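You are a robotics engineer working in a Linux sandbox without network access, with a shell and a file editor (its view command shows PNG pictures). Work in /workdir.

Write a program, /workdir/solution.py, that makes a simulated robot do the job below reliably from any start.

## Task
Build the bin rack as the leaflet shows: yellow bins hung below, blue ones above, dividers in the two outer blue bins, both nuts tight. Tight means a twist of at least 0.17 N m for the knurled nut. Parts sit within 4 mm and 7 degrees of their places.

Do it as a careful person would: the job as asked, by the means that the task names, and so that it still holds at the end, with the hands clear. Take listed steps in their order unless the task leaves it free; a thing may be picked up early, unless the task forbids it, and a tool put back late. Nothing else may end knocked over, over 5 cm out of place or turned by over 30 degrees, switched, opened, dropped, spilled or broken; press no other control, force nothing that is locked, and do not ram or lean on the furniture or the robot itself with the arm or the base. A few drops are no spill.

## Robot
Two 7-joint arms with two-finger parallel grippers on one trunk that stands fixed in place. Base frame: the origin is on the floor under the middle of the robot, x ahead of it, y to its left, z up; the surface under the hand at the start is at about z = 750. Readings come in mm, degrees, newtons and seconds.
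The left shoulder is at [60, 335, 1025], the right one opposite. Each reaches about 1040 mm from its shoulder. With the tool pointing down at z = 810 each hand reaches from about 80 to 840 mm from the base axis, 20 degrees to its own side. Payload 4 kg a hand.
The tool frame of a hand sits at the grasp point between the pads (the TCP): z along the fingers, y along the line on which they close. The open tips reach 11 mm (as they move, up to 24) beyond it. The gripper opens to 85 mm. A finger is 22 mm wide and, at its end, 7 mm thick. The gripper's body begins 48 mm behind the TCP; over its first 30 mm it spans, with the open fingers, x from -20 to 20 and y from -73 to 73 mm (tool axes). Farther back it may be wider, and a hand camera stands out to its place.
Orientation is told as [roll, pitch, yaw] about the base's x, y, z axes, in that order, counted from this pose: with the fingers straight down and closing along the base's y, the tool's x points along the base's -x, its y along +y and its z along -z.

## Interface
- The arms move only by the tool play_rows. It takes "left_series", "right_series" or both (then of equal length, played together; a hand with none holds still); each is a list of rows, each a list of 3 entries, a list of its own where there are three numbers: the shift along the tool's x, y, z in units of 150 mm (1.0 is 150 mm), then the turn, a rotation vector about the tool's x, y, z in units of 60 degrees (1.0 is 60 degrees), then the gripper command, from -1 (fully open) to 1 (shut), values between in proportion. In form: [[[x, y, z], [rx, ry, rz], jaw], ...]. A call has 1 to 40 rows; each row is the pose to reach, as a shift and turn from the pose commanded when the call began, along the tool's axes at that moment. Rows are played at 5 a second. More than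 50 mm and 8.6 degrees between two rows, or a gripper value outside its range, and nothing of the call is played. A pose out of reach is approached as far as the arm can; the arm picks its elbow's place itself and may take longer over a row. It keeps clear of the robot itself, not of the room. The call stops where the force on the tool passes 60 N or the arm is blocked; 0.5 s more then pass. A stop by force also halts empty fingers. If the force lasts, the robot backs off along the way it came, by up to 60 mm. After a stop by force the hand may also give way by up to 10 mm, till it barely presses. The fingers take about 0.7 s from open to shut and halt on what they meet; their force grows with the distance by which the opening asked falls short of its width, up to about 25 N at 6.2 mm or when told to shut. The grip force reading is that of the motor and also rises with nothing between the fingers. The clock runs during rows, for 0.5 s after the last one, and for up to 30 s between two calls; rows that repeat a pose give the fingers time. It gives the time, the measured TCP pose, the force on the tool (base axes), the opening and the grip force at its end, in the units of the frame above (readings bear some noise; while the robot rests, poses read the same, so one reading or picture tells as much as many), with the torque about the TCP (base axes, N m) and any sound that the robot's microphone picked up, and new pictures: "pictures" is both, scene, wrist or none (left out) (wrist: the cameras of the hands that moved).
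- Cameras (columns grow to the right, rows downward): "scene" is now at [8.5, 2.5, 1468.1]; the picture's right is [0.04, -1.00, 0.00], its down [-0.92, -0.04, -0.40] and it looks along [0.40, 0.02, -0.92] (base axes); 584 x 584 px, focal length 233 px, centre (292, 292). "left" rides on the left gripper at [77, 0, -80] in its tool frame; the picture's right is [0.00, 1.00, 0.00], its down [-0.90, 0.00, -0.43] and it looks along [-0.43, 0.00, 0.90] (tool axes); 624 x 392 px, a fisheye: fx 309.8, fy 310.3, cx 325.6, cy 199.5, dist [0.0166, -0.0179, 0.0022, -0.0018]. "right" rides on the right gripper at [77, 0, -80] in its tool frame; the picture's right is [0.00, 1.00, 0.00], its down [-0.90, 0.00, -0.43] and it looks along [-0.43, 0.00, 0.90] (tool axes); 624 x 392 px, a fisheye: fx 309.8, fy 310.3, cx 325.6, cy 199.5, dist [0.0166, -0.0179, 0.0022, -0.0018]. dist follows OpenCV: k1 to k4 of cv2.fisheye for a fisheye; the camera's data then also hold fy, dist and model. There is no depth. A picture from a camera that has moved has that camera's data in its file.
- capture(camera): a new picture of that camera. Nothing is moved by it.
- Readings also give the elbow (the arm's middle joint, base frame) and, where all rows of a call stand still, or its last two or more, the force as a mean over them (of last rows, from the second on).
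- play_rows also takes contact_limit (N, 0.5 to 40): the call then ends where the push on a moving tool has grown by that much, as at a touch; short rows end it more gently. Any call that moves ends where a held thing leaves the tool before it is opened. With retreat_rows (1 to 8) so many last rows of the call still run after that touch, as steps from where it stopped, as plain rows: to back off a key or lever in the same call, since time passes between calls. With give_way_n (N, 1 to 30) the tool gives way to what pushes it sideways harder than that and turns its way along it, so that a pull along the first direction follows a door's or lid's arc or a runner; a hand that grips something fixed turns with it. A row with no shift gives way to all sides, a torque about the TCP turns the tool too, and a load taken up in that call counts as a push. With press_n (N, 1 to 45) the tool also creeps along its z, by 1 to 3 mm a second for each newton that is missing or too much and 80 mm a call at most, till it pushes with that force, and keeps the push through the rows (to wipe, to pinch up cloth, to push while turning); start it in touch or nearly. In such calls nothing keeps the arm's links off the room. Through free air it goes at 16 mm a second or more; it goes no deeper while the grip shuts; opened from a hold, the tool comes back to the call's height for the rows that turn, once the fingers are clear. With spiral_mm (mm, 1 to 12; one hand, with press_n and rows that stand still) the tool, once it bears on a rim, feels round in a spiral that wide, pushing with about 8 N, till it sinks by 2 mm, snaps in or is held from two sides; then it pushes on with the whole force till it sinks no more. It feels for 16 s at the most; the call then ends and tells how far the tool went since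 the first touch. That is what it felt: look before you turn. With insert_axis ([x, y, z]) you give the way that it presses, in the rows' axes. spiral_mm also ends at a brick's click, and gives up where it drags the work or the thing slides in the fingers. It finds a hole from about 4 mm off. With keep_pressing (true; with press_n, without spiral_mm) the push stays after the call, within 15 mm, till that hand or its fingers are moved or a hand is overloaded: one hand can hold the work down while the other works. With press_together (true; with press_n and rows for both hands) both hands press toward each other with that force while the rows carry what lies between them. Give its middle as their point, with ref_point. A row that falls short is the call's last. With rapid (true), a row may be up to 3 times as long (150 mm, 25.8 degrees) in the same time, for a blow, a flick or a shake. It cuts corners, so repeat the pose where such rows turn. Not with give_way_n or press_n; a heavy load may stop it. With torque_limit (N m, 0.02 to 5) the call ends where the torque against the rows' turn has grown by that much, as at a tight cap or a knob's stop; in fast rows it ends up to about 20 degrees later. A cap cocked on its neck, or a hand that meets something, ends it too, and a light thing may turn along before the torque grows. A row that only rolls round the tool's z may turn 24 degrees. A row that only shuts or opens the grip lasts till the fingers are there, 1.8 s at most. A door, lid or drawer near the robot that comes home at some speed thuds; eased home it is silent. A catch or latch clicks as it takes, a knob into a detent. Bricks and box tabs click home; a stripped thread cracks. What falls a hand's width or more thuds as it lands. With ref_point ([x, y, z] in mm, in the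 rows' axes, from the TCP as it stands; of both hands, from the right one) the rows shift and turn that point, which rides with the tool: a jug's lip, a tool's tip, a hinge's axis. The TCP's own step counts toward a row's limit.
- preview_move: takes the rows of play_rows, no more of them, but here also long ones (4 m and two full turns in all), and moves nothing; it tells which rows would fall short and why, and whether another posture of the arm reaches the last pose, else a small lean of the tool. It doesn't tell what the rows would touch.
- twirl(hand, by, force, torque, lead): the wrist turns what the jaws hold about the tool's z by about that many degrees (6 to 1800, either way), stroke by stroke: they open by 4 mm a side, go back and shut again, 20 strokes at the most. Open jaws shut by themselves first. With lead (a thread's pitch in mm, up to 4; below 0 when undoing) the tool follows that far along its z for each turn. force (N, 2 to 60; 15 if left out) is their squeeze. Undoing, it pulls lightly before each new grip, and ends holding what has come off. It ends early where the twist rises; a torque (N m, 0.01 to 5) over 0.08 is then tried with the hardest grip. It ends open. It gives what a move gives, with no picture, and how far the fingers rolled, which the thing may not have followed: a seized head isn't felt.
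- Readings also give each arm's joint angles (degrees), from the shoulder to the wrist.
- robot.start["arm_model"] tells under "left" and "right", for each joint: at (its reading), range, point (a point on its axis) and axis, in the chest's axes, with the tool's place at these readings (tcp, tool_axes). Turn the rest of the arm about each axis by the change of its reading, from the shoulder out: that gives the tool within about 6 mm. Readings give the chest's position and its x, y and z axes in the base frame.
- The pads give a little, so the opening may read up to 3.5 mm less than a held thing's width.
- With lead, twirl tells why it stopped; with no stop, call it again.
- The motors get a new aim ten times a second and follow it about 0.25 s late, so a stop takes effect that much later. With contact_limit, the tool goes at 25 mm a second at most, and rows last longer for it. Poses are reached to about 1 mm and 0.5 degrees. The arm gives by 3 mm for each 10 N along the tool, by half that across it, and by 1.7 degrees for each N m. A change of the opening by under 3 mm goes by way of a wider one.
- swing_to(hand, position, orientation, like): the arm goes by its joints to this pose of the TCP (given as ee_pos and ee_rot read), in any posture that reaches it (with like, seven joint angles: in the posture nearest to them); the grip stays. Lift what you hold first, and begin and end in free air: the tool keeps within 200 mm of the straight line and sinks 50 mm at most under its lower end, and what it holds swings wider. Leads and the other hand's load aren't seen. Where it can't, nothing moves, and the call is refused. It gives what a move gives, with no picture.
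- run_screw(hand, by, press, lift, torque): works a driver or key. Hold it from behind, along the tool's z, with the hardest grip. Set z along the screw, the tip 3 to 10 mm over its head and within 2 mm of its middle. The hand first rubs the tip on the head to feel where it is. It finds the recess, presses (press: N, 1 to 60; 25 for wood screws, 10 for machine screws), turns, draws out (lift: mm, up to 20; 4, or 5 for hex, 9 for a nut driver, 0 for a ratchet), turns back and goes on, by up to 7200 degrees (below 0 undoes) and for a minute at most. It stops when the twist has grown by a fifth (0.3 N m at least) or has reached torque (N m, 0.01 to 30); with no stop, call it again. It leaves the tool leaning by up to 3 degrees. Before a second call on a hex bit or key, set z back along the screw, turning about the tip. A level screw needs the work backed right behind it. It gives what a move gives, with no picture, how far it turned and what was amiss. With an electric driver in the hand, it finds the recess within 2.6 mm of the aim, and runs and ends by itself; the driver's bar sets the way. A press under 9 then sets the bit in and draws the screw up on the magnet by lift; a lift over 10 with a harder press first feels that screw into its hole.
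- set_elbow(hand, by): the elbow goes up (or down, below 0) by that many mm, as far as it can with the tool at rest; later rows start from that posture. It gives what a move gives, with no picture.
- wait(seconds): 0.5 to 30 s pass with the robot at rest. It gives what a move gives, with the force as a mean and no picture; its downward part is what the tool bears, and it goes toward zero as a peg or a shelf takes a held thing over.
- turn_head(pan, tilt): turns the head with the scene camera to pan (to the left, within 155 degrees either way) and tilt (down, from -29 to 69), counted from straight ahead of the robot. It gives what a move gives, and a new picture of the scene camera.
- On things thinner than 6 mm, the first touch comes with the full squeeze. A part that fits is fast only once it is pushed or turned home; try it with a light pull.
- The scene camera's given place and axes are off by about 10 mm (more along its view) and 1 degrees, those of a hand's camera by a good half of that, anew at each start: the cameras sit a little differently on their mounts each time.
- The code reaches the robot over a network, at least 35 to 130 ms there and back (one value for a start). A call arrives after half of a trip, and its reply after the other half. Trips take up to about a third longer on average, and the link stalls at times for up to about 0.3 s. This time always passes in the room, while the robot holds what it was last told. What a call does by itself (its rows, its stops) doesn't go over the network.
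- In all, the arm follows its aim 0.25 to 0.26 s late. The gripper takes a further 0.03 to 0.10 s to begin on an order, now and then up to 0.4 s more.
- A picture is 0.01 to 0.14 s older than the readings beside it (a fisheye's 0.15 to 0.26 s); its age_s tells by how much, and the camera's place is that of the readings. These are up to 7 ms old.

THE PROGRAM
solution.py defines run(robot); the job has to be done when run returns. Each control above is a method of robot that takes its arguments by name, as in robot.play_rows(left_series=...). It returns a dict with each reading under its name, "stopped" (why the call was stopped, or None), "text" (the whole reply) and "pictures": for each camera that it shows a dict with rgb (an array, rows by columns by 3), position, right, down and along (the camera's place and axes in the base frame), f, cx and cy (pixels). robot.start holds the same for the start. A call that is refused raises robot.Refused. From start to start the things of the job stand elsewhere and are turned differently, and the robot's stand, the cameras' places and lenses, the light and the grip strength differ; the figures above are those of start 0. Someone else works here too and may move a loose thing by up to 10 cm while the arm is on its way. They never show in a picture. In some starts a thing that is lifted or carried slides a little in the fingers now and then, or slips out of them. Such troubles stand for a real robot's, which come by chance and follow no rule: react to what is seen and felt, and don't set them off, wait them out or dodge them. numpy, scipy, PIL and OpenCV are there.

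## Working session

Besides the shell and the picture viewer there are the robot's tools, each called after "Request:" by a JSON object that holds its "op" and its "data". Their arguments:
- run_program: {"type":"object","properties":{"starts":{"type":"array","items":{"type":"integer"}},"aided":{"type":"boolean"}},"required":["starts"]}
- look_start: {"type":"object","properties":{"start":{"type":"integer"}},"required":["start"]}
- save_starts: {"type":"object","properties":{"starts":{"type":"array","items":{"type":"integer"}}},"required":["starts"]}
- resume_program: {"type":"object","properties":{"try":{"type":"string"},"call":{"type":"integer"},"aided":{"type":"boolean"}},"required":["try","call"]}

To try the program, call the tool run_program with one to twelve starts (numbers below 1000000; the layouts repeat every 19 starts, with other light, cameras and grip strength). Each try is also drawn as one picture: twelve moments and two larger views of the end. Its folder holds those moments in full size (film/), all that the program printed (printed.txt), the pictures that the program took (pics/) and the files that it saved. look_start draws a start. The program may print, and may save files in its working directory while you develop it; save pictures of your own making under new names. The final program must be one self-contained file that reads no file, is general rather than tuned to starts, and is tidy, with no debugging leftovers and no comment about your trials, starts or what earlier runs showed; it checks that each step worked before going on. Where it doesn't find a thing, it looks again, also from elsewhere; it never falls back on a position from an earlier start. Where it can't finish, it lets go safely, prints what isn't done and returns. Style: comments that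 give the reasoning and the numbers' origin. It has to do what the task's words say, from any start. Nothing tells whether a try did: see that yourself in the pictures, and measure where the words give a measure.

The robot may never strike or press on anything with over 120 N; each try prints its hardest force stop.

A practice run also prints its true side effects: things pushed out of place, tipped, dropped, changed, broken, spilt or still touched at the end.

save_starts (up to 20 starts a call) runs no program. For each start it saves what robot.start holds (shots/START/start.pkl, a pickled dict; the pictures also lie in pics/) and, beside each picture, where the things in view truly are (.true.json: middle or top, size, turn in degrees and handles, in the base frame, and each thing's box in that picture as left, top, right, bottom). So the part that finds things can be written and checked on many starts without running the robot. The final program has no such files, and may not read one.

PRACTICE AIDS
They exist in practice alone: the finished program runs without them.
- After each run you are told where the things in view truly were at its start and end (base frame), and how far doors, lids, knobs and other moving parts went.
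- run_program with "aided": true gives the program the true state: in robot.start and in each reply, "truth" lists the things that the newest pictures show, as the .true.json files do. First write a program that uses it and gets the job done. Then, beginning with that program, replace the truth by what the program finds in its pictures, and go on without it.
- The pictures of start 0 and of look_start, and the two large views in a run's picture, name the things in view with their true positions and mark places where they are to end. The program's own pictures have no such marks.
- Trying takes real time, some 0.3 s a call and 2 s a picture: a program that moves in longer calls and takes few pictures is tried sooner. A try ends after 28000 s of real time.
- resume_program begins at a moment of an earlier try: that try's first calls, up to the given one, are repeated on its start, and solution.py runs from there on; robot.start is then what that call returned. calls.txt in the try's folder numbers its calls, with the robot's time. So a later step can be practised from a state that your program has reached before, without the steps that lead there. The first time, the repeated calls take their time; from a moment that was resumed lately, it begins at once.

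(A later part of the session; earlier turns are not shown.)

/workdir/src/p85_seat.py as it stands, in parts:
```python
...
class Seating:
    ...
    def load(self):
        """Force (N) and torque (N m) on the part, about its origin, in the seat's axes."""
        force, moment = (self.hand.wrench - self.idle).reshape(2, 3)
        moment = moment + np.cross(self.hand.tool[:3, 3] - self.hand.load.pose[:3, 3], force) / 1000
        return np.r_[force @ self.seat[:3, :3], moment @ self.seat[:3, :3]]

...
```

View /workdir/tmp/a.png

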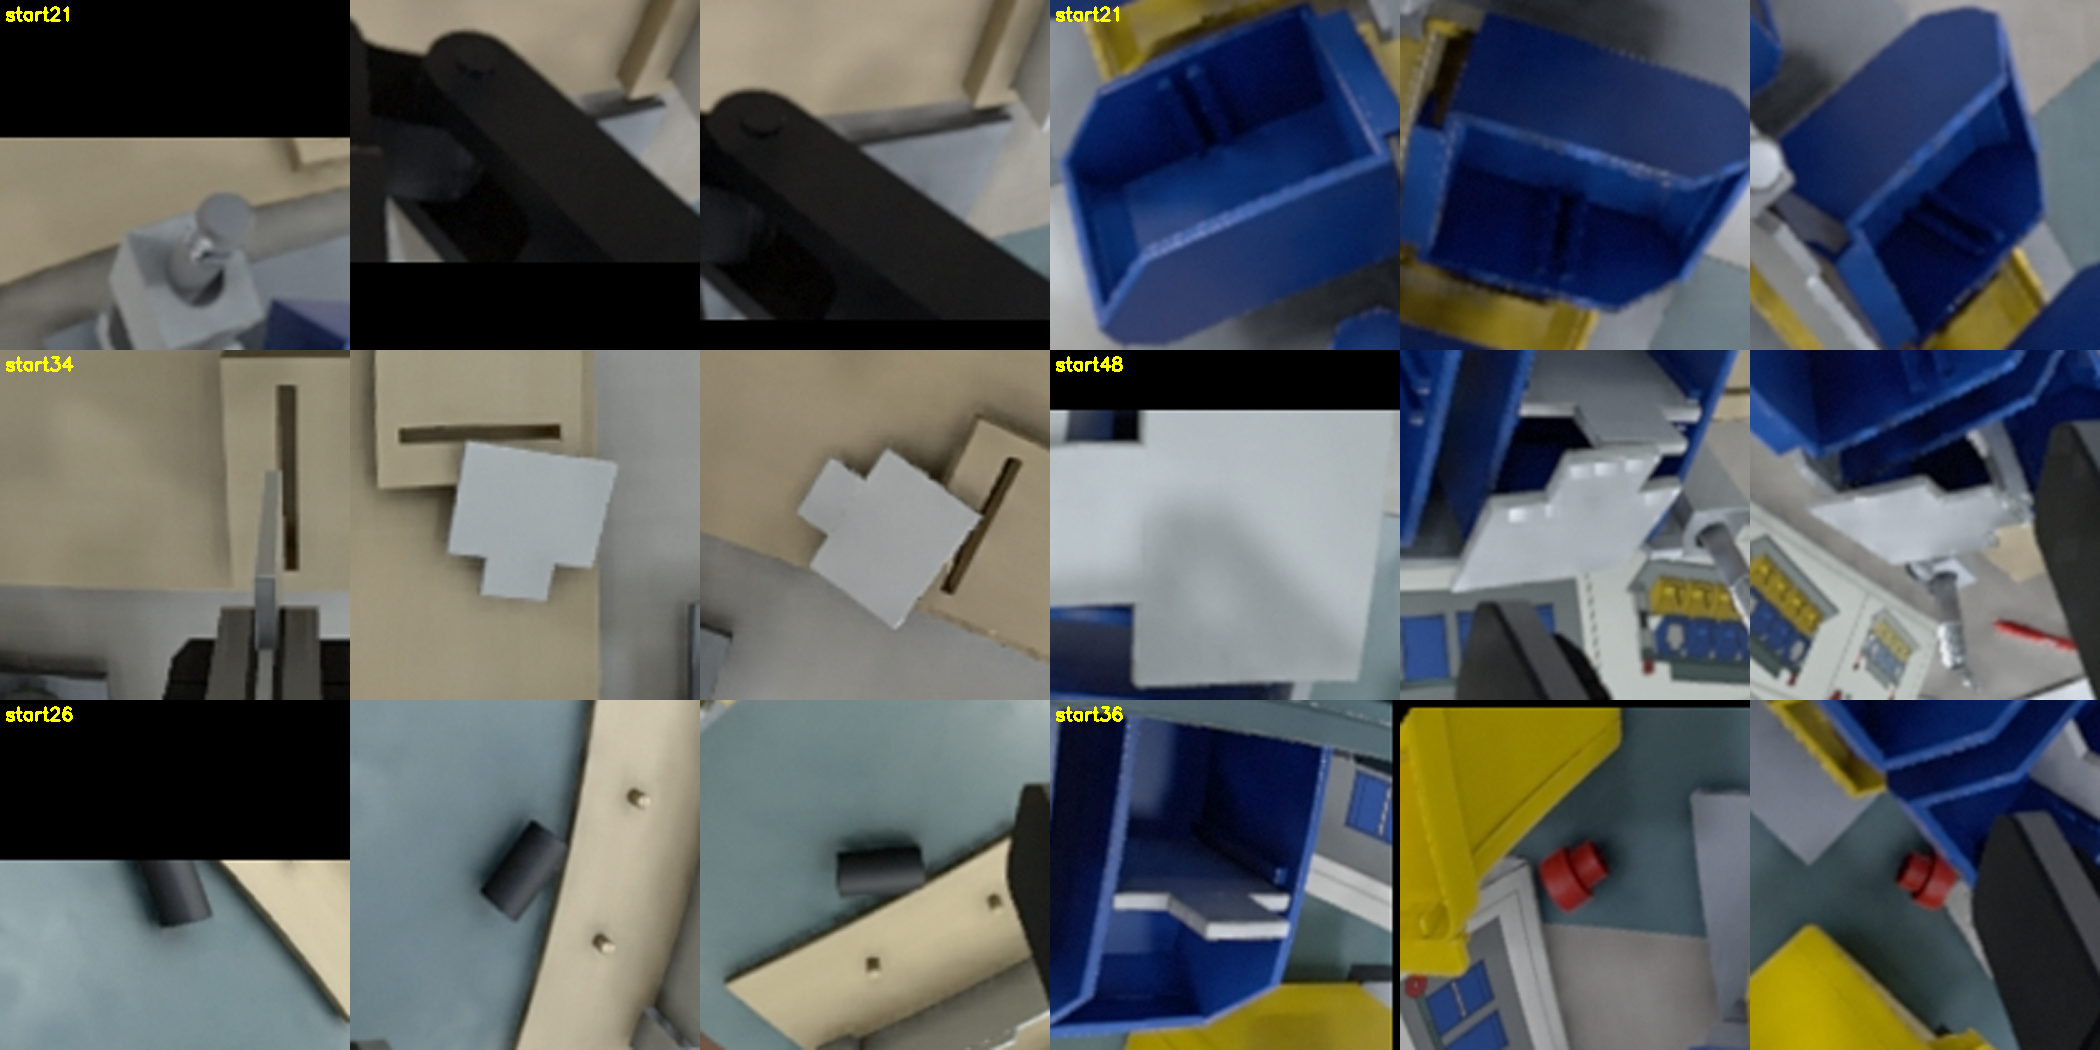

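```bash
cd /workdir; python - <<'E'
import pickle,glob
def tr(run,calls,name,near=None):
    import numpy as np
    for c in calls:
        try: t=pickle.load(open(f'runs/{run}/truth{c:04d}.pkl','rb'))
        except Exception: continue
        print(run,c,[(o['centre'],o['yaw'],o['tilt']) for o in t if name in o['name'] and (near is None or np.linalg.norm(np.subtract(o['centre'][:2],near))<150)])
tr('037_start42',[730,731,734,736,738,740,749,753,755,757,759,768,772,774,776,778],'divider')
tr('037_start36',[505,509,511,513,515,524,528],'divider')
tr('037_start35',[196,198,200,202,204,206,208,210,230,240],'sleeve')
E
grep -A8 '^#98 \|^#105 ' runs/037_start22/dev.txt | cut -c1-170 | head -20; awk '/^#502 /,/^#510 /' runs/037_start36/dev.txt | cut -c1-200;  awk '/^#522 /,/^#531 /' runs/037_start36/dev.txt | cut -c1-200
```

```text
037_start42 730 [([718.0, 266.0, 782.0], -89.0, 0), ([763.0, 266.0, 782.0], -89.0, 0)]
037_start42 731 [([718.0, 266.0, 782.0], -89.0, 0), ([763.0, 266.0, 782.0], -89.0, 0)]
037_start42 734 [([717.0, 265.0, 782.0], -89.0, 3), ([763.0, 266.0, 782.0], -89.0, 0)]
037_start42 736 [([717.0, 265.0, 782.0], -89.0, 3), ([763.0, 266.0, 782.0], -89.0, 0)]
037_start42 738 [([717.0, 265.0, 782.0], -89.0, 3), ([763.0, 266.0, 782.0], -89.0, 0)]
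037_start42 740 [([717.0, 265.0, 782.0], -89.0, 3), ([763.0, 266.0, 782.0], -89.0, 0)]
037_start42 749 [([717.0, 265.0, 782.0], -89.0, 3), ([763.0, 266.0, 782.0], -89.0, 0)]
037_start42 753 [([723.0, 266.0, 771.0], -88.0, 90), ([763.0, 266.0, 782.0], -89.0, 0)]
037_start42 755 [([723.0, 266.0, 771.0], -88.0, 90), ([763.0, 266.0, 782.0], -89.0, 0)]
037_start42 757 [([723.0, 266.0, 771.0], -88.0, 90), ([763.0, 266.0, 782.0], -89.0, 0)]
037_start42 759 [([723.0, 266.0, 771.0], -88.0, 90), ([763.0, 266.0, 782.0], -89.0, 0)]
037_start42 768 [([723.0, 266.0, 771.0], -88.0, 90), ([763.0, 266.0, 782.0], -89.0, 0)]
037_start42 772 [([723.0, 266.0, 771.0], -88.0, 90), ([761.0, 266.0, 782.0], -89.0, 7)]
037_start42 774 [([723.0, 266.0, 771.0], -88.0, 90), ([761.0, 266.0, 782.0], -89.0, 7)]
037_start42 776 [([723.0, 266.0, 771.0], -88.0, 90), ([761.0, 266.0, 782.0], -89.0, 7)]
037_start42 778 [([723.0, 266.0, 771.0], -88.0, 90), ([761.0, 266.0, 782.0], -89.0, 7)]
037_start36 505 [([636.0, 185.0, 782.0], -89.0, 3), ([684.0, 185.0, 782.0], -89.0, 6)]
037_start36 509 [([636.0, 184.0, 782.0], -90.0, 3), ([684.0, 184.0, 782.0], -89.0, 7)]
037_start36 511 [([636.0, 184.0, 782.0], -90.0, 3), ([684.0, 184.0, 782.0], -89.0, 7)]
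037_start36 513 [([636.0, 184.0, 782.0], -90.0, 3), ([684.0, 184.0, 782.0], -89.0, 7)]
037_start36 515 [([636.0, 184.0, 782.0], -90.0, 3), ([684.0, 184.0, 782.0], -89.0, 7)]
037_start36 524 [([636.0, 184.0, 782.0], -90.0, 3), ([684.0, 184.0, 782.0], -89.0, 7)]
037_start36 528 [([636.0, 184.0, 782.0], -89.0, 3), ([684.0, 184.0, 782.0], -89.0, 7)]
037_start35 196 [([662.0, -315.0, 776.0], -144.0, 0), ([514.0, -9.0, 900.0], -43.0, 9)]
037_start35 198 [([662.0, -315.0, 776.0], -144.0, 0), ([543.0, 39.0, 790.0], -79.0, 3)]
037_start35 200 [([662.0, -315.0, 776.0], -144.0, 0), ([543.0, 39.0, 790.0], -79.0, 3)]
037_start35 202 [([662.0, -315.0, 776.0], -144.0, 0), ([543.0, 39.0, 790.0], -79.0, 3)]
037_start35 204 [([662.0, -315.0, 776.0], -144.0, 0), ([543.0, 39.0, 790.0], -79.0, 3)]
037_start35 206 [([662.0, -315.0, 776.0], -144.0, 0), ([543.0, 39.0, 790.0], -79.0, 3)]
037_start35 208 [([662.0, -315.0, 776.0], -144.0, 0), ([543.0, 39.0, 790.0], -79.0, 3)]
037_start35 210 [([662.0, -315.0, 776.0], -144.0, 0), ([543.0, 39.0, 790.0], -79.0, 3)]
037_start35 230 [([662.0, -315.0, 776.0], -144.0, 0), ([543.0, 39.0, 790.0], -79.0, 3)]
037_start35 240 [([662.0, -315.0, 776.0], -144.0, 0), ([543.0, 39.0, 790.0], -79.0, 3)]
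#98 t244 refit yellow bin [617.1 283.7 757. ] d [-0.13 0.05 0. -0.04 -0.08 0.04] 0.66 seen 437 o018
~#99 t247 down None e [0.3 0.4 0. -0. 0.3 -0.1] F [0.5 0.2 0.2] M [0.03 -0.03 0. ] w 28.4
#100 t249 shut 9.60 9.60 e [0.1 0.2 -0.1 0.1 0.2 -0.1] F [0.6 -0.1 -0.8] M [0.07 -0. 0. ] w 9.6
#101 t252 grip yellow bin [616.8 283.5 810.6] d [0.15 0. -0.69 0. 0.48 0. ] 0.61 seen 155 o019
#105 t261 INDUCED yellow bin [535 -44 837] 21/23
#105 t261 SETBACK the yellow bin slipped out of the fingers
SNAP 105
#120 t290 refit foot [601.9 -48.2 750. ] d [-2.55 2.17 0.27 0. 0. -0.17] 0.65 seen 3282 o020
#120 t290 refit foot [602.1 -47.9 749.9] d [-0.36 -0. -0.14 0. 0. -0.02] 0.63 seen 3258 o021
#120 t290 refit yellow bin [634.1 54.4 769.3] d [1.11 -0.09 0.97 -1.2 -0.33 0.23] 0.14 seen 660 o022
#120 t290 OFF 0.01 [1.11 -0.09 0.97 -1.2 -0.33 0.23]
#120 t290 on rack yellow bin [633.8 53.9 770.8] d [1.65 0.02 2.45 -1.37 -0.32 0.77] 0.01 seen 699 o023
#120 t290 review yellow bin 0.80 1229.53 2.52 1.43
#120 t290 refit yellow bin [553.3 -52.5 769.3] d [-0.87 0.01 1. 0.57 0.7 -0.07] 0.08 seen 852 o024
#502 t1109 refit blue bin [659.7 -2.1 838.5] d [-0.29 0.7 -1.99 2.77 0.13 -0.17] 0.75 seen 167 o135
#502 t1109 OFF 0.73 [-0.29 0.7 -1.99 2.77 0.13 -0.17]
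SNAP 502
#502 t1109 PLAN divider [635 184 781] L3/0=0.8
#505 t1123 refit divider [636. 184.6 758. ] d [0.03 0.02 0.06 0.04 0.01 -0.13] 0.70 seen 61 o136
#506 t1125 refit divider [636.1 184.6 758. ] d [-0.03 -0.05 -0.05 0.11 0. -0.18] 0.62 seen 120 o137
~#507 t1128 down None e [0.3 0.1 -0. 0. 0.1 -0.2] F [0.2 -0.4 -1.3] M [-0.03 -0.01 -0.01] w 17.7
#508 t1130 shut 2.90 2.80 e [0.2 0.2 0. 0. 0.1 -0.2] F [-0.8 1.5 -0.3] M [-0.05 0.02 0. ] w 2.9
  #509 play_rows {'pictures': 'wrist'} | stopped in row 11 (left hand): the held thing left the tool; the commanded pose is now the measured one
#509 t1133 SETBACK the divider slipped out of the fingers
SNAP 509
#522 t1161 refit foot [556.4 28.6 749.6] d [-0.2 -0.39 -0.51 0. 0. 0.12] 0.65 seen 2060 o138
#522 t1161 refit foot [556.4 28.6 749.6] d [0. -0.02 -0.02 0. 0. -0. ] 0.65 seen 2060 o139
#522 t1161 refit divider [681.7 184.5 757.9] d [-0.04 0.3 -0.22 0.55 0.08 -0. ] 0.74 seen 360 o140
#522 t1161 check divider [681.69 184.47 757.93] 0.73
#522 t1161 refit divider [456. -13.1 842.2] d [-1.04 0.56 0.66 -0.24 -0.56 0.02] 0.51 seen 16 o141
#522 t1161 OFF 0.24 [-1.04 0.56 0.66 -0.24 -0.56 0.02]
#522 t1161 on rack divider [457.4 -15.6 876.9] d [0.45 -0.54 35.43 -0.99 -0.84 -0.2 ] 0.29 seen 12 o142
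#522 t1161 refit divider [659.6 -4.2 840.5] d [0. 0. 0. 0. 0. 0.] 0.00 seen 0 o143
#522 t1161 OFF 0.00 [0. 0. 0. 0. 0. 0.]
#522 t1161 on rack divider [659.6 -4.2 842.5] d [-0. 0.1 2. 0. 0. 0. ] 0.00 seen 0 o144
#522 t1161 refit divider [635.3 184.3 757.7] d [0.04 -0.28 -0.24 -0.5 -0.06 0.03] 0.69 seen 175 o145
SNAP 522
#522 t1161 PLAN divider [634 184 781] L3/0=0.8
#525 t1172 refit divider [636. 183.9 757.8] d [0. -0.18 0.03 -0.3 0.01 0.04] 0.88 seen 60 o146
#526 t1175 refit divider [636.4 183.9 757.7] d [0.04 -0.33 -0.07 -0.52 0.06 -0.38] 0.82 seen 124 o147
~#527 t1178 down None e [0.2 -0.4 0.2 0.1 -0. -0.2] F [0.6 -0.3 -0.2] M [0.01 -0. -0.01] w 16.7
#528 t1179 shut 3.00 2.80 e [0.1 -0.3 0. 0. -0. -0.1] F [-0.6 0.5 -0.8] M [-0. 0.03 -0.06] w 3.0
#531 t1188 refit foot [556.7 28.9 749.2] d [0.36 0.25 -0.35 0. 0. -0.12] 0.69 seen 722 o148
#531 t1188 refit blue bin [457.1 -10.7 838.6] d [-0.19 0.48 -0.04 0.45 0.42 -0.02] 0.85 seen 180 o149
#534 t1197 lookout 2.88 [516.9 -123.5 1033.19] [-0.34 0.59 -0.73]
SNAP 535
#536 t1198 refit foot [556. 28. 749.9] d [-0.74 -0.88 0.65 0. 0. 0.24] 0.69 seen 1618 o150
#536 t1198 grip divider [456.7 -16.3 903.6] d [0.71 -0. -0.68 0. -0.12 -0. ] 0.70 seen 70 o151
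~#537 t1201 leg 45 [0. 0. 0.] None [0.1 0.1 -0.5] [0.01 -0.01 -0.01] [-0.2 -0.2]
#538 t1202 refit foot [556. 27.9 749.8] d [-0.75 -0.9 0.58 0. 0. 0.25] 0.69 seen 1592 o152
#538 t1202 grip divider [457.7 -14.7 886. ] d [0.75 0. 0.03 0. -0.68 0. ] 0.73 seen 70 o153
~#542 t1207 leg 39 [0. 0. 0.] None [0.1 -0.2 0.1] [-0.01 -0.01 0.01] [0. 0.]
~#543 t1209 leg 37.44 [0. 0. 0.] None [0.3 -0.3 -0.4] [0.02 0.01 0.02] [-0.2 -0.2]
~#544 t1210 leg 35.82 [0. 0. 0.] None [-0. 0.1 -0.2] [0.01 0.02 0.01] [-0.1 -0.1]
~#545 t1212 leg 34.34 [0. 0. 0.] None [0.1 -0.3 0.1] [0.03 -0.04 0.04] [0. 0.]
~#546 t1214 leg 32.96 [0. 0. 0.] None [0.2 0. -0.1] [-0.02 0.02 -0.01] [-0.1 -0.1]
~#547 t1215 leg 31.48 [0. 0. 0.] None [0.3 0.3 0.2] [-0. 0.05 0.01] [0.1 0.1]
~#548 t1217 leg 29.97 [0. 0. 0.] None [0.1 -0.1 -0.2] [0.01 -0.01 0. ] [-0.1 -0.1]
~#549 t1218 leg 28.48 [0. 0. 0.] None [0.1 -0.4 -0.2] [-0.02 0.02 0.03] [-0.1 -0.1]
~#550 t1220 leg 27 [0. 0. 0.] None [0.2 -0.3 0. ] [0.05 0.01 0. ] [0. 0.]
~#551 t1222 leg 11.94 [0. 0. 0.] None [0.2 0.4 0.1] [-0.04 0.01 -0. ] [0. 0.]
~#552 t1223 leg 3.50 [0. 0. 0.] None [0.1 -0.1 -0. ] [0.02 0.03 0.06] [-0. -0.]
~#553 t1225 leg 2.33 [0. 0. 0.] None [-0.1 0. -0. ] [-0.02 -0.02 0. ] [-0. -0.]
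~#554 t1226 leg 1.23 [0. 0. 0.] None [0.3 -0.1 -0. ] [0. 0.01 0.02] [-0. -0.]
#555 t1228 leg 0.16 [0. 0. 0.] None [-0.1 0.5 2.2] [0.02 -0.05 0.01] [1. 1.]
#556 t1230 leg -0.81 [0. 0. 0.] None [-0.4 1. 3.7] [0.04 -0.06 0.04] [1.7 1.7]
#559 t1234 refit foot [556. 27.8 750. ] d [-0.79 -1.05 0.76 0. 0. 0.25] 0.70 seen 1651 o154
#559 t1234 refit divider [456.9 -14. 842.9] d [-0.35 -1.29 1.85 -0.7 0.04 0.09] 0.74 seen 117 o155
#559 t1234 OFF 0.73 [-0.35 -1.29 1.85 -0.7 0.04 0.09]
SNAP 559
#559 t1234 PLAN divider [684 184 781] L3/15=1.9
#564 t1249 refit divider [681.6 185.1 757.7] d [-0.01 0.16 -0.12 0.27 -0.03 0.03] 0.79 seen 60 o156
#565 t1252 refit divider [681.2 185. 757.6] d [-0.09 0.39 -0.16 0.46 -0.03 0.04] 0.78 seen 120 o157
~#566 t1255 down None e [-0. -0.2 0.2 -0.1 -0.1 0.2] F [-0.1 -0.1 -0.4] M [-0.02 0.01 0.05] w 16.8
#567 t1256 shut 2.90 2.80 e [-0. 0.2 0.1 -0.1 -0.1 0.1] F [0.3 0.6 -0.6] M [-0.06 -0.02 -0.03] w 2.9
#572 t1265 INDUCED divider [664 32 974] 14/26
#572 t1265 SETBACK the divider slipped out of the fingers
SNAP 572
#585 t1291 refit foot [556.3 28.8 749.6] d [-0.4 -0.03 0.39 0. 0. 0.1 ] 0.65 seen 5146 o158
#585 t1291 refit foot [556.3 28.8 749.6] d [-0. 0. 0. 0. 0. 0.] 0.65 seen 5145 o159
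#585 t1291 review divider 0.81 107.20 1.98 0.34
#585 t1291 refit divider [659.1 -4.2 838.8] d [-0.49 -0.21 -1.71 0.69 0.76 -0.17] 0.16 seen 191 o160
#585 t1291 OFF 0.04 [-0.49 -0.21 -1.71 0.69 0.76 -0.17]
#585 t1291 on rack divider [660.8 -3.9 878. ] d [1.14 1.83 37.38 1.12 -2.35 -0.68] 0.09 seen 299 o161
#585 t1291 refit divider [685. 180.9 757.5] d [-1.09 0.81 -0.31 0.57 -0.01 -1.61] 0.28 seen 178 o162
#585 t1291 refit divider [637.6 184.8 759.1] d [0.59 -0.32 0.27 -0.02 0.05 0.99] 0.15 seen 186 o163
#585 t1291 refit divider [523.5 -9.2 841. ] d [-0.27 0.36 -0.1 0.31 0.04 0.84] 0.28 seen 117 o164
#585 t1291 refit divider [591.7 -2.2 840.5] d [-0.1 -0.14 -0.33 0.12 0.28 -0.16] 0.20 seen 168 o165
#585 t1291 refit divider [658.9 -6.4 841.1] d [-0.18 0.09 0.05 -0.01 0.11 1.13] 0.26 seen 154 o166
#585 t1291 found divider [568.9 125.7 751.2] d [0. 0. 0. 0. 0. 0.] 0.85 seen 408 o167
SNAP 585
#585 t1291 SETBACK no hand can bring the divider to its place
SNAP 585
#600 t1325 refit foot [556.6 27.4 750.4] d [0.23 -1.4 0.76 0. 0. -0.04] 0.59 seen 4942 o168
#600 t1325 refit foot [556.6 27.4 750.4] d [0.01 -0.01 -0. 0. 0. -0. ] 0.59 seen 4952 o169
#600 t1325 refit divider [569. 124.4 750.8] d [0.02 -0.04 0. 0.01 -0.02 -0.15] 0.85 seen 130 o170
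#600 t1325 check divider [569.04 124.38 750.79] 0.84
#600 t1325 review divider 0.74 218.11 1.80 0.69
#613 t1368 refit foot [556.6 27.4 750.4] d [0. 0. -0. 0. 0. -0.] 0.59 seen 4952 o171
#613 t1368 refit foot [556.6 27.4 750.4] d [-0. 0. 0. 0. 0. 0.] 0.59 seen 4952 o172
#613 t1368 refit nut [690.7 -308.6 757.9] d [-0. -0.01 -0.01 0.03 0.04 -0. ] 0.91 seen 268 o173
#613 t1368 check nut [690.71 -308.65 757.91] 0.90
#613 t1368 refit nut [619.8 -486.8 749.8] d [0.01 0.01 0.02 0.03 0.01 0. ] 0.90 seen 211 o174
#613 t1368 check nut [619.84 -486.76 749.76] 0.88
#613 t1368 refit sign [557.7 -443. 757.6] d [0. -0.01 0. -0.02 0. -0. ] 0.79 seen 2597 o175
#613 t1368 check sign [557.71 -442.98 757.57] 0.75
#613 t1368 refit divider [569. 124.4 750.9] d [-0.05 0.11 0.08 -0.02 0.03 -0.12] 0.84 seen 143 o176
#613 t1368 check divider [568.99 124.38 750.9 ] 0.83
#613 t1368 review divider 0.74 276.17 1.70 0.71
SNAP 613
#613 t1368 PLAN divider [562 101 750] L46/90>R3/0=6.7
#618 t1387 refit divider [568.5 125.6 750.1] d [0.04 -0.27 0.19 -0.02 -0.1 -0.01] 0.76 seen 84 o177
#619 t1389 refit divider [568.7 126. 750.5] d [0.07 0.4 -0.38 -0.2 0.48 -0.04] 0.80 seen 167 o178
~#620 t1392 down None e [-0.4 -0.3 0.3 -0.2 0.1 0.1] F [0.3 -0.1 0.3] M [-0.01 0.01 0.06] w 64.4
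#623 t1398 shut 46.80 46.40 e [-0.2 0.2 -0.2 -0.1 0. -0. ] F [0.8 -0.4 -0. ] M [-0.01 -0.03 0.01] w 46.8
#624 t1400 HANDOVER left [520. 90. 950.] [-0. -0.71 -0.71]
#628 t1411 grip divider [520.5 83.6 926. ] d [0. -1.14 1.86 -0.53 -0. 0. ] 0.76 seen 82 o179
#628 t1411 refit divider [520.8 83.5 926.2] d [0.3 -0.02 0.19 -0.04 -0.12 -0.24] 0.77 seen 82 o180
#629 t1413 refit divider [520.5 84.2 926.4] d [-0.33 0.66 -0.32 0.67 0.12 -0.56] 0.58 seen 158 o181
~#630 t1416 down None e [0.5 -0.4 0.4 -0. -0.2 0. ] F [-0.7 0.1 0.6] M [-0.02 0.01 0. ] w 16.9
#631 t1418 shut 3.20 2.80 e [0.4 -0.1 0.3 -0. -0.2 -0.1] F [-0.7 1. -0.4] M [0.03 -0.03 -0.04] w 3.2
#638 t1435 refit foot [555.9 27.5 750.4] d [-0.73 0.15 0.02 0. 0. -0.02] 0.65 seen 750 o182
#638 t1435 refit blue bin [659.3 -3.2 839.2] d [0.26 0.28 0.4 0.37 -0.12 0.21] 0.74 seen 186 o183
#641 t1446 lookout 2.04 [629.49 107.18 1033.06] [0.18 -0.66 -0.73]
SNAP 642
#643 t1447 refit foot [556.5 28.2 749.4] d [0.64 0.59 -1.01 0. 0. 0.14] 0.74 seen 1672 o184
#643 t1447 grip divider [659.4 -8.3 904.6] d [-0.62 0. -0.51 0. -0.01 0. ] 0.83 seen 72 o185
~#644 t1450 leg 45 [0. 0. 0.] None [-0.1 0. -0.1] [-0.01 0.02 -0.02] [-0.1 -0.1]
#645 t1450 refit foot [556.5 28.1 749.4] d [0.63 0.54 -1.03 0. 0. 0.14] 0.74 seen 1665 o186
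#645 t1450 grip divider [659.3 -7.6 887. ] d [0.01 0. 0.09 -0. 0.04 0. ] 0.87 seen 73 o187
~#649 t1456 leg 39 [0. 0. 0.] None [-0.3 -0.2 0. ] [0.01 0.01 -0.01] [0. 0.]
~#650 t1458 leg 37.58 [0. 0. 0.] None [0.2 -0.2 -0.1] [-0.01 0.02 0.02] [-0. -0.]
~#651 t1459 leg 36.03 [0. 0. 0.] None [0.4 -0.3 -0.1] [0.02 0.02 -0.03] [-0.1 -0.1]
~#652 t1461 leg 34.33 [0. 0. 0.] None [-0.4 -0.3 -0.3] [0.04 -0. -0.04] [-0.1 -0.1]
~#653 t1462 leg 32.84 [0. 0. 0.] None [-0.1 -0.1 0.3] [-0. -0.02 -0. ] [0.1 0.1]
~#654 t1464 leg 31.38 [0. 0. 0.] None [0.2 0.1 -0.1] [0.02 -0.02 0.01] [-0.1 -0.1]
~#655 t1465 leg 29.87 [0. 0. 0.] None [-0.1 0.3 -0.2] [0. -0.01 0.03] [-0.1 -0.1]
~#656 t1467 leg 28.27 [0. 0. 0.] None [0. 0. -0.1] [0. 0.01 0.03] [-0. -0.]
~#657 t1468 leg 27 [0. 0. 0.] None [0.1 0.1 -0.4] [-0.03 -0. 0.02] [-0.2 -0.2]
~#658 t1470 leg 12.06 [0. 0. 0.] None [0.2 -0. -0.2] [-0.04 -0.01 0.03] [-0.1 -0.1]
~#659 t1472 leg 3.50 [0. 0. 0.] None [0.3 -0.3 -0.1] [0.04 0.02 -0. ] [-0. -0.]
~#660 t1474 leg 2.16 [0. 0. 0.] None [-0. -0.2 -0. ] [-0.01 -0.02 0.01] [-0. -0.]
~#661 t1475 leg 0.94 [0. 0. 0.] None [-0.1 0.1 0.6] [-0.02 -0.07 0.04] [0.3 0.3]
#662 t1477 leg -0.11 [0. 0. 0.] None [0.7 -0.1 3.1] [-0. -0.02 0.06] [1.4 1.4]
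#665 t1481 refit foot [556.5 28.2 749.4] d [0.64 0.59 -0.97 0. 0. 0.13] 0.74 seen 1648 o188
#665 t1481 refit divider [659.5 -6.5 843.6] d [0.13 -1.25 1.9 -0.57 0.08 0.79] 0.78 seen 106 o189
#665 t1481 OFF 0.64 [0.13 -1.25 1.9 -0.57 0.08 0.79]
SNAP 665
#665 t1481 PLAN sign [557 -442 783] R3/0=0.3
#670 t1497 refit sign [555.6 -444.3 757.5] d [-2.06 -0.17 -0.61 -0.47 -0.35 -0.04] 0.84 seen 402 o190
#671 t1500 refit sign [552.9 -444.3 755.5] d [-2.71 0.12 -1.96 -0.16 0.05 0. ] 0.67 seen 684 o191
~#672 t1503 down None e [-0.3 -0.3 0.2 -0.2 0. -0.1] F [-0.1 0.1 -0.1] M [-0.01 -0.01 -0.01] w 20.7
#673 t1504 shut 3.70 3.40 e [-0.2 -0.5 -0. -0.1 0. -0.1] F [0.6 -0.2 -0.7] M [0.06 0.02 0. ] w 3.7
#676 t1513 refit foot [556.3 27. 749.4] d [0.41 -0.55 -0.97 0. 0. -0.07] 0.68 seen 633 o192
#679 t1523 lookout 0.80 [555.59 167.98 1075.01] [-0. -0.68 -0.73]
SNAP 680
#681 t1524 refit foot [556. 28.4 749.5] d [-0.24 1.42 0.05 0. 0. 0.17] 0.72 seen 1970 o193
#681 t1524 grip sign [560.8 27.7 939.3] d [4.64 0. 2.62 -0. 0.37 0. ] 0.83 seen 402 o194
~#682 t1527 leg 40.00 [0. 0. 0.] None [0.1 -0. -0.9] [0. 0.01 0.02] [-0.6 -0.7]
#683 t1528 refit foot [556.1 28.4 749.5] d [-0.21 1.36 0.06 0. 0. 0.16] 0.72 seen 1970 o195
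#683 t1528 grip sign [555.9 26.7 918. ] d [0.27 -0. 0.2 -0. 0.01 -0. ] 0.82 seen 399 o196
~#687 t1534 leg 34.00 [0. 0. 0.] None [0.1 0.2 -0.2] [-0.01 -0.04 -0.03] [-0.3 0.1]
~#688 t1535 leg 32.37 [0. 0. 0.] None [0.2 0.1 0.4] [0.02 -0.04 -0.01] [0.1 0.4]
~#689 t1537 leg 30.79 [0. 0. 0.] None [-0.2 0.4 -0.1] [0.01 0.03 0.05] [0.1 -0.2]
~#690 t1538 leg 29.29 [0. 0. 0.] None [-0. 0.3 0. ] [-0.01 -0.05 0.01] [-0.2 0.3]
~#691 t1540 leg 27.94 [0. 0. 0.] None [0.1 0.4 -0.2] [-0. -0.04 0.03] [-0.3 0.1]
~#692 t1542 leg 26.38 [0. 0. 0.] None [0. 0. -0.1] [-0.03 -0.02 0.01] [-0.2 -0. ]
~#693 t1543 leg 24.90 [0. 0. 0.] None [0.2 0.2 -0. ] [-0.01 -0.02 -0.01] [-0.1 0.1]
~#694 t1545 leg 23.59 [0. 0. 0.] None [0.1 -0. -0. ] [-0.02 -0.01 -0.02] [-0.1 0. ]
~#695 t1546 leg 22.12 [0. 0. 0.] None [0.1 0.2 -0. ] [0.03 -0.05 -0.03] [-0.3 0.2]
~#696 t1548 leg 20.67 [0. 0. 0.] None [0.3 0.3 0. ] [0.01 -0. -0.01] [-0. 0.]
~#697 t1550 leg 19.06 [0. 0. 0.] None [0.1 0.1 -0. ] [-0.02 -0.07 0.01] [-0.3 0.3]
~#698 t1551 leg 17.51 [0. 0. 0.] None [-0.1 -0.1 0.1] [0. -0.02 -0.02] [-0. 0.2]
~#699 t1553 leg 16.08 [0. 0. 0.] None [0. 0.2 -0.1] [-0.03 0.02 -0.02] [0. -0.1]
~#700 t1554 leg 14.68 [0. 0. 0.] None [-0. 0.2 0.1] [-0.03 -0.04 -0.02] [-0.2 0.3]
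~#701 t1556 leg 13.19 [0. 0. 0.] None [0. 0. 0.3] [0.03 -0.05 -0.01] [-0. 0.5]
~#702 t1557 leg 11.58 [0. 0. 0.] None [0.1 0. -0.1] [-0.02 -0.01 0.02] [-0.1 -0. ]
~#703 t1559 leg 11.00 [0. 0. 0.] None [-0. 0.3 0. ] [0. -0.02 -0.02] [-0.1 0.1]
~#704 t1560 leg 3.50 [0. 0. 0.] None [0.1 0.6 -0.1] [0.02 -0.02 0.01] [-0.2 0. ]
~#705 t1562 leg 2.20 [0. 0. 0.] None [0.8 0.4 0.1] [-0.03 -0.06 0. ] [-0.2 0.3]
~#706 t1564 leg 0.97 [0. 0. 0.] None [0.6 0.1 0.6] [0.01 -0.05 -0.03] [0.2 0.7]
#707 t1565 leg -0.17 [0. 0. 0.] None [-0.4 0.1 1.3] [0.01 -0.19 0.01] [-0. 1.8]
#708 t1567 leg -1.37 [0. 0. 0.] None [-0.9 -0.4 4.3] [0.02 -0.24 -0.05] [2. 4.2]
#711 t1571 refit foot [556.1 28.4 749.6] d [-0.21 1.38 0.13 0. 0. 0.24] 0.71 seen 1378 o197
#711 t1571 refit sign [556.7 27.2 877.8] d [0.35 0.18 0.32 2.01 -0.13 0.13] 0.77 seen 667 o198
#711 t1571 OFF 0.74 [0.35 0.18 0.32 2.01 -0.13 0.13]
SNAP 711
#711 t1571 PLAN nut [619 -486 759] R24/0=0.4
#716 t1589 refit nut [619.6 -486.4 750.3] d [0.11 0.02 0.22 0.01 0.01 0. ] 0.88 seen 41 o199
#717 t1591 refit nut [619.8 -486.5 750.5] d [0.25 -0.09 0.24 -0. -0.08 -0. ] 0.85 seen 85 o200
~#718 t1594 down None e [0.6 0.1 -0.1 -0.1 -0.1 -0. ] F [-0.1 -0.4 -1.7] M [0.01 0.02 0. ] w 47.9
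#719 t1596 shut 24.70 24 e [0.9 -0.9 -2.6 0.3 -0.1 -0. ] F [-1. -1. -5.9] M [0.08 -0.05 0.01] w 24.7
#720 t1598 grip nut [618.9 -487.2 802.6] d [0.25 -0. -0.23 0. 0. 0. ] 0.71 seen 40 o201
#722 t1606 grip nut [406.5 21.3 935.6] d [0.02 0.04 1.1 0. 0. 0. ] 0.72 seen 34 o202
#722 t1606 refit foot [556.2 26.7 748.7] d [-0.17 -0.35 -0.71 0. 0. 0.15] 0.52 seen 1443 o203
SNAP 722
~#723 t1608 leg 13.50 [0. 0. 0.] None [-0.1 0.1 -0.1] [-0.02 0.03 0. ] [-0.1 -0.1]
#724 t1609 grip nut [406.3 20.3 917.4] d [-0.04 -0.06 -0.36 0. 0. 0. ] 0.73 seen 34 o204
~#728 t1614 leg 7.50 [0. 0. 0.] None [-0.1 -0.1 -0.3] [0.03 0.01 0.02] [-0.1 -0.1]
~#729 t1616 leg 6.00 [0. 0. 0.] None [0. -0.3 -0.3] [-0.03 0.04 -0.02] [-0.1 -0.1]
~#730 t1617 leg 4.34 [0. 0. 0.] None [0.6 0.8 -0.1] [-0.02 0.04 0.02] [-0. -0.]
~#731 t1619 leg 3.50 [0. 0. 0.] None [0.3 0.5 0.4] [-0.02 0.01 -0. ] [0.2 0.2]
#732 t1621 leg 2.24 [0. 0. 0.] None [0.9 2.5 -0.1] [0.01 0.02 0.02] [-0. -0.]
~#733 t1622 leg 1.04 [0. 0.75 0. ] None [0.8 0.7 -0.2] [-0.01 0.08 -0.01] [-0.1 -0.1]
#734 t1624 leg -0.12 [0. 0.75 0. ] None [0.2 -0.2 2.6] [-0.04 0.04 -0.01] [1.2 1.2]
#736 t1627 refit nut [406.4 20.4 904.1] d [0.1 0.34 0.89 0.34 0.18 0. ] 0.83 seen 41 o205
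#736 t1627 OFF 0.74 [0.1 0.34 0.89 0.34 0.18 0. ]
SNAP 736
#736 t1627 STANCE left -42.28 0 55 0
#740 t1637 refit foot [556.3 28.1 748.7] d [0.2 1.44 0. 0. 0. -0.25] 0.65 seen 829 o206
#740 t1637 NUT nut [406.4 21.8 903.6] d [-0.03 -0.32 0.41 0. 0. 0. ] 0.76 seen 44 o207
  #742 twirl {'hand': 'left', 'by': 900, 'force': 15, 'torque': 0.26, 'lead': 1.25} | fingers rolled: 900.0 / strokes: 6
#745 t1710 refit foot [556.3 28.1 748.7] d [-0. -0.04 0. 0. 0. 0.04] 0.63 seen 764 o208
#745 t1710 NUT nut [406.6 21.4 900.8] d [0.14 -0.61 0.25 0. 0. 0. ] 0.60 seen 45 o209
  #747 twirl {'hand': 'left', 'by': 900, 'force': 15, 'torque': 0.26, 'lead': 1.25} | fingers rolled: 900.0 / strokes: 6
#750 t1783 refit foot [556.2 28.2 748.7] d [-0.12 0.11 0. 0. 0. 0.08] 0.62 seen 755 o210
#750 t1783 NUT nut [406.8 21.1 897.9] d [0.43 -0.78 0.23 0. 0. 0. ] 0.65 seen 46 o211
  #752 twirl {'hand': 'left', 'by': 900, 'force': 15, 'torque': 0.26, 'lead': 1.25} | fingers rolled: 365.0 / strokes: 6 / stopped: the twist at the wrist rose to the torque asked for
#754 t1833 refit foot [556.7 29.5 748.7] d [0.52 1.28 0. 0. 0. 0.28] 0.46 seen 745 o212
#754 t1833 NUT nut [406.6 21.2 896.8] d [-0.29 -1.26 0.17 0. 0. 0. ] 0.69 seen 46 o213
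  #756 twirl {'hand': 'left', 'by': 900, 'force': 15, 'torque': 0.26, 'lead': 1.25} | fingers rolled: 2.0 / strokes: 2 / stopped: the twist at the wrist rose to the torque asked for
#758 t1848 refit foot [556.8 29.4 748.7] d [0.14 -0.1 0. 0. 0. -0.1 ] 0.49 seen 738 o214
#758 t1848 NUT nut [406.8 21.2 896.7] d [-0.25 -1.47 -0.02 0. 0. 0. ] 0.72 seen 46 o215
#759 t1850 NUT END 2 2.51
SNAP 759
#759 t1850 PLAN nut [690 -308 767] R24/15=1.3
#764 t1867 refit nut [684.8 -305.2 757.6] d [-0.68 -0.16 -0.25 0.01 0. -0. ] 0.18 seen 46 o216
#764 t1867 SETBACK the nut is not where it was
SNAP 764
#777 t1895 refit nut [706.6 36. 901.7] d [-0.02 -0.14 -1.53 -0.08 -0.41 -0. ] 0.24 seen 53 o217
#777 t1895 OFF 0.00 [-0.02 -0.14 -1.53 -0.08 -0.41 -0. ]
#777 t1895 on rack nut [706.6 37.1 907.7] d [-0.03 0.97 4.43 0.18 -0.01 -0.04] 0.00 seen 53 o218
#777 t1895 found nut [694.7 -318.2 757.9] d [0. 0. 0. 0. 0. 0.] 0.89 seen 251 o219
SNAP 777
#777 t1895 PLAN nut [694 -318 767] R24/15=1.3
#779 t1900 refit nut [694.7 -318.1 758.4] d [-0.12 -0.09 0.18 -0.01 0.01 -0. ] 0.88 seen 46 o220
#780 t1902 refit nut [694.4 -318.2 758.8] d [-0.35 -0.1 0.44 -0.02 0. -0. ] 0.86 seen 94 o221
~#781 t1905 down None e [-0.4 0.5 -0.2 -0. 0.1 -0.1] F [0.1 -0.1 0.1] M [0. 0. 0.06] w 48.2
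#782 t1907 shut 24.30 24 e [-0.3 0.4 -0.2 -0. 0.1 -0.1] F [0.6 0.8 -0.7] M [0.01 0.05 -0. ] w 24.3
#783 t1910 grip nut [694.2 -318.4 813.9] d [0.06 -0. -0.16 0. 0. 0. ] 0.77 seen 38 o222
  #785 play_rows {} | heard: thud / stopped in row 40 (right hand): the held thing left the tool; the commanded pose is now the measured one
#785 t1919 SETBACK the nut slipped out of the fingers
SNAP 785
#798 t1944 refit foot [555.7 28.3 750. ] d [-1.11 -1.03 1.23 0. 0. 0.17] 0.60 seen 1329 o223
#798 t1944 refit foot [555.8 28.3 750. ] d [0.02 -0.04 0.07 0. 0. 0.01] 0.60 seen 1327 o224
#798 t1944 refit nut [705.6 35.4 904.5] d [0. 0. 0. 0. 0. 0.] 0.00 seen 0 o225
#798 t1944 OFF 0.00 [0. 0. 0. 0. 0. 0.]
#798 t1944 on rack nut [705.6 35.4 906.5] d [0. 0. 2. 0. 0. 0.] 0.00 seen 0 o226
#811 t1987 refit foot [556.4 27.6 750.3] d [0.58 -0.65 0.3 0. 0. 0.08] 0.60 seen 6540 o227
#811 t1987 refit foot [556.4 27.6 750.3] d [0. -0.01 0. 0. 0. 0. ] 0.60 seen 6539 o228
#811 t1987 refit nut [706.2 34. 905.9] d [-0.03 -1.03 1.06 -0.31 -0.19 -0. ] 0.33 seen 36 o229
#811 t1987 OFF 0.00 [-0.03 -1.03 1.06 -0.31 -0.19 -0. ]
#811 t1987 on rack nut [705.4 33.2 908.3] d [-0.87 -1.74 3.5 -0.28 -1.5 -0.05] 0.00 seen 27 o230
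SNAP 811
#811 t1987 SETBACK no nut is in sight
SNAP 811
#827 t2032 refit foot [557.2 27.4 750.5] d [0.83 -0.27 0.14 0. 0. -0.25] 0.54 seen 5811 o231
#827 t2032 refit foot [557.2 27.4 750.5] d [0.01 -0.01 0.02 0. 0. -0. ] 0.54 seen 5809 o232
#827 t2032 refit nut [709.1 34.3 905.6] d [2.02 0.11 0.58 -0.95 -3.7 -0. ] 0.25 seen 156 o233
#827 t2032 OFF 0.00 [2.02 0.11 0.58 -0.95 -3.7 -0. ]
#827 t2032 on rack nut [708.7 34.1 907.4] d [1.63 -0.1 2.41 -3.55 -1.5 0.07] 0.00 seen 160 o234
#827 t2032 found nut [766.3 -38.3 766.2] d [0. 0. 0. 0. 0. 0.] 0.50 seen 117 o235
#840 t2076 refit foot [557.2 27.4 750.5] d [-0. -0. 0. 0. 0. 0.] 0.54 seen 5809 o236
#840 t2076 refit foot [557.2 27.4 750.5] d [0. 0. 0. 0. 0. -0.] 0.54 seen 5809 o237
#840 t2076 refit nut [768.2 -38.4 765.1] d [0.42 0.33 0.34 -0.15 -1.89 -0.03] 0.44 seen 258 o238
#840 t2076 check nut [768.16 -38.37 765.12] 0.41
#840 t2076 refit nut [707.8 32.4 906.2] d [0.66 -1.76 1.2 -0.76 -0.86 -0. ] 0.26 seen 161 o239
#840 t2076 OFF 0.00 [0.66 -1.76 1.2 -0.76 -0.86 -0. ]
#840 t2076 on rack nut [709.2 32.4 908.5] d [2.01 -1.86 3.52 -1.64 -10.07 -0.19] 0.00 seen 149 o240
#840 t2076 found nut [778.3 -35.3 748.3] d [0. 0. 0. 0. 0. 0.] 0.49 seen 224 o241
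SNAP 840
#840 t2076 SETBACK no hand can bring the nut to its place
SNAP 840
#856 t2121 refit foot [557.3 27.5 750.5] d [0.03 0.09 0.06 0. 0. 0.02] 0.51 seen 5197 o242
#856 t2121 refit foot [557.3 27.5 750.6] d [-0. 0. 0. 0. 0. -0.] 0.50 seen 5196 o243
#869 t2165 refit foot [557.3 27.5 750.5] d [0. -0. -0. 0. 0. 0.] 0.50 seen 5196 o244
#869 t2165 refit foot [557.3 27.5 750.5] d [0. 0. -0. 0. 0. 0.] 0.51 seen 5196 o245
#869 t2165 refit nut [778.9 -35. 748.2] d [-0.6 -0.28 0.55 -0.02 0.05 -0. ] 0.52 seen 213 o246
#869 t2165 check nut [778.87 -35.01 748.19] 0.51
SNAP 869
#869 t2165 SETBACK no hand can bring the nut to its place
SNAP 869
#885 t2207 refit foot [557.1 27.5 750.4] d [-0.11 0.07 -0.19 0. 0. -0.04] 0.53 seen 6058 o247
#885 t2207 refit foot [557.1 27.5 750.4] d [-0. -0. -0. 0. 0. -0.] 0.53 seen 6057 o248
#898 t2251 refit foot [557.1 27.5 750.4] d [0. -0. 0. 0. 0. 0.] 0.53 seen 6058 o249
#898 t2251 refit foot [557.1 27.5 750.4] d [-0. -0. -0. 0. 0. 0.] 0.53 seen 6058 o250
#898 t2251 refit nut [779.6 -34.5 747.1] d [-0.44 -0.16 -0.14 -0.1 0.06 -0. ] 0.50 seen 194 o251
#898 t2251 check nut [779.61 -34.47 747.1 ] 0.48
SNAP 898
#898 t2251 SETBACK no hand can bring the nut to its place
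SNAP 898
#914 t2294 refit foot [557. 27.5 750.3] d [-0.09 -0.01 -0.03 0. 0. 0.05] 0.54 seen 5712 o252
#914 t2294 refit foot [557. 27.5 750.3] d [-0. -0. -0. 0. 0. 0.] 0.54 seen 5712 o253
#927 t2337 refit foot [557. 27.5 750.3] d [-0. 0. -0. 0. 0. -0.] 0.54 seen 5712 o254
#927 t2337 refit foot [557. 27.5 750.3] d [0. 0. 0. 0. 0. 0.] 0.54 seen 5712 o255
#927 t2337 refit nut [779.4 -34.4 747.1] d [-0.71 -0.38 0.04 0.04 0.05 0. ] 0.45 seen 201 o256
#927 t2337 check nut [779.36 -34.41 747.13] 0.43
#927 t2337 refit nut [707.2 33.9 905.7] d [0.33 -0.44 0.91 -1.46 -2.83 -0. ] 0.25 seen 157 o257
#927 t2337 OFF 0.00 [0.33 -0.44 0.91 -1.46 -2.83 -0. ]
#927 t2337 on rack nut [707.2 33.7 907.8] d [0.3 -0.71 2.94 -3.71 -1.5 -0.13] 0.00 seen 160 o258
#927 t2337 found nut [768.3 -40.3 759.3] d [0. 0. 0. 0. 0. 0.] 0.47 seen 231 o259
SNAP 927
#927 t2337 SETBACK no hand can bring the nut to its place
SNAP 927
#943 t2380 refit foot [557.3 27.5 750.5] d [0.28 -0.09 0.15 0. 0. -0.01] 0.53 seen 5219 o260
#943 t2380 refit foot [557.3 27.4 750.5] d [0. -0. 0.03 0. 0. 0. ] 0.53 seen 5218 o261
#956 t2425 refit foot [557.3 27.4 750.5] d [0. -0. 0. 0. 0. 0.] 0.53 seen 5218 o262
#956 t2425 refit foot [557.3 27.4 750.5] d [-0. 0. -0. 0. 0. -0.] 0.53 seen 5218 o263
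#956 t2425 refit nut [770.1 -39.1 758.8] d [0.4 0.31 -0.08 -0. -2.8 -0.04] 0.55 seen 243 o264
#956 t2425 check nut [770.15 -39.06 758.78] 0.54
SNAP 956
#956 t2425 SETBACK no hand can bring the nut to its place
SNAP 956
#972 t2465 refit foot [557. 27.7 750.4] d [-0.33 0.31 -0.13 0. 0. -0.04] 0.55 seen 6052 o265
#972 t2465 refit foot [557. 27.7 750.4] d [-0. -0. 0. 0. 0. 0.] 0.55 seen 6051 o266
#985 t2508 refit foot [557. 27.7 750.4] d [-0. 0. -0. 0. 0. 0.] 0.55 seen 6051 o267
#985 t2508 refit foot [557. 27.7 750.4] d [0. -0. 0. 0. 0. -0.] 0.55 seen 6051 o268
#985 t2508 refit nut [769.2 -39.2 759.9] d [0.13 0.02 0.51 -0.09 -1.05 -0.01] 0.46 seen 230 o269
#985 t2508 check nut [769.22 -39.24 759.89] 0.44
#985 t2508 refit nut [707.3 35.8 904.5] d [0.49 1.36 -0.38 0.81 -0.02 0. ] 0.23 seen 187 o270
#985 t2508 OFF 0.00 [0.49 1.36 -0.38 0.81 -0.02 0. ]
#985 t2508 on rack nut [708.4 37.4 906.2] d [1.7 2.86 1.31 2.39 -1.28 0.18] 0.00 seen 154 o271
#985 t2508 found nut [779.3 -34.3 746.9] d [0. 0. 0. 0. 0. 0.] 0.49 seen 199 o272
SNAP 985
#985 t2508 SETBACK no hand can bring the nut to its place
#522 t1161 refit foot [556.4 28.6 749.6] d [-0.2 -0.39 -0.51 0. 0. 0.12] 0.65 seen 2060 o138
#522 t1161 refit foot [556.4 28.6 749.6] d [0. -0.02 -0.02 0. 0. -0. ] 0.65 seen 2060 o139
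#522 t1161 refit divider [681.7 184.5 757.9] d [-0.04 0.3 -0.22 0.55 0.08 -0. ] 0.74 seen 360 o140
#522 t1161 check divider [681.69 184.47 757.93] 0.73
#522 t1161 refit divider [456. -13.1 842.2] d [-1.04 0.56 0.66 -0.24 -0.56 0.02] 0.51 seen 16 o141
#522 t1161 OFF 0.24 [-1.04 0.56 0.66 -0.24 -0.56 0.02]
#522 t1161 on rack divider [457.4 -15.6 876.9] d [0.45 -0.54 35.43 -0.99 -0.84 -0.2 ] 0.29 seen 12 o142
#522 t1161 refit divider [659.6 -4.2 840.5] d [0. 0. 0. 0. 0. 0.] 0.00 seen 0 o143
#522 t1161 OFF 0.00 [0. 0. 0. 0. 0. 0.]
#522 t1161 on rack divider [659.6 -4.2 842.5] d [-0. 0.1 2. 0. 0. 0. ] 0.00 seen 0 o144
#522 t1161 refit divider [635.3 184.3 757.7] d [0.04 -0.28 -0.24 -0.5 -0.06 0.03] 0.69 seen 175 o145
SNAP 522
#522 t1161 PLAN divider [634 184 781] L3/0=0.8
#525 t1172 refit divider [636. 183.9 757.8] d [0. -0.18 0.03 -0.3 0.01 0.04] 0.88 seen 60 o146
#526 t1175 refit divider [636.4 183.9 757.7] d [0.04 -0.33 -0.07 -0.52 0.06 -0.38] 0.82 seen 124 o147
~#527 t1178 down None e [0.2 -0.4 0.2 0.1 -0. -0.2] F [0.6 -0.3 -0.2] M [0.01 -0. -0.01] w 16.7
#528 t1179 shut 3.00 2.80 e [0.1 -0.3 0. 0. -0. -0.1] F [-0.6 0.5 -0.8] M [-0. 0.03 -0.06] w 3.0
#531 t1188 refit foot [556.7 28.9 749.2] d [0.36 0.25 -0.35 0. 0. -0.12] 0.69 seen 722 o148
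```

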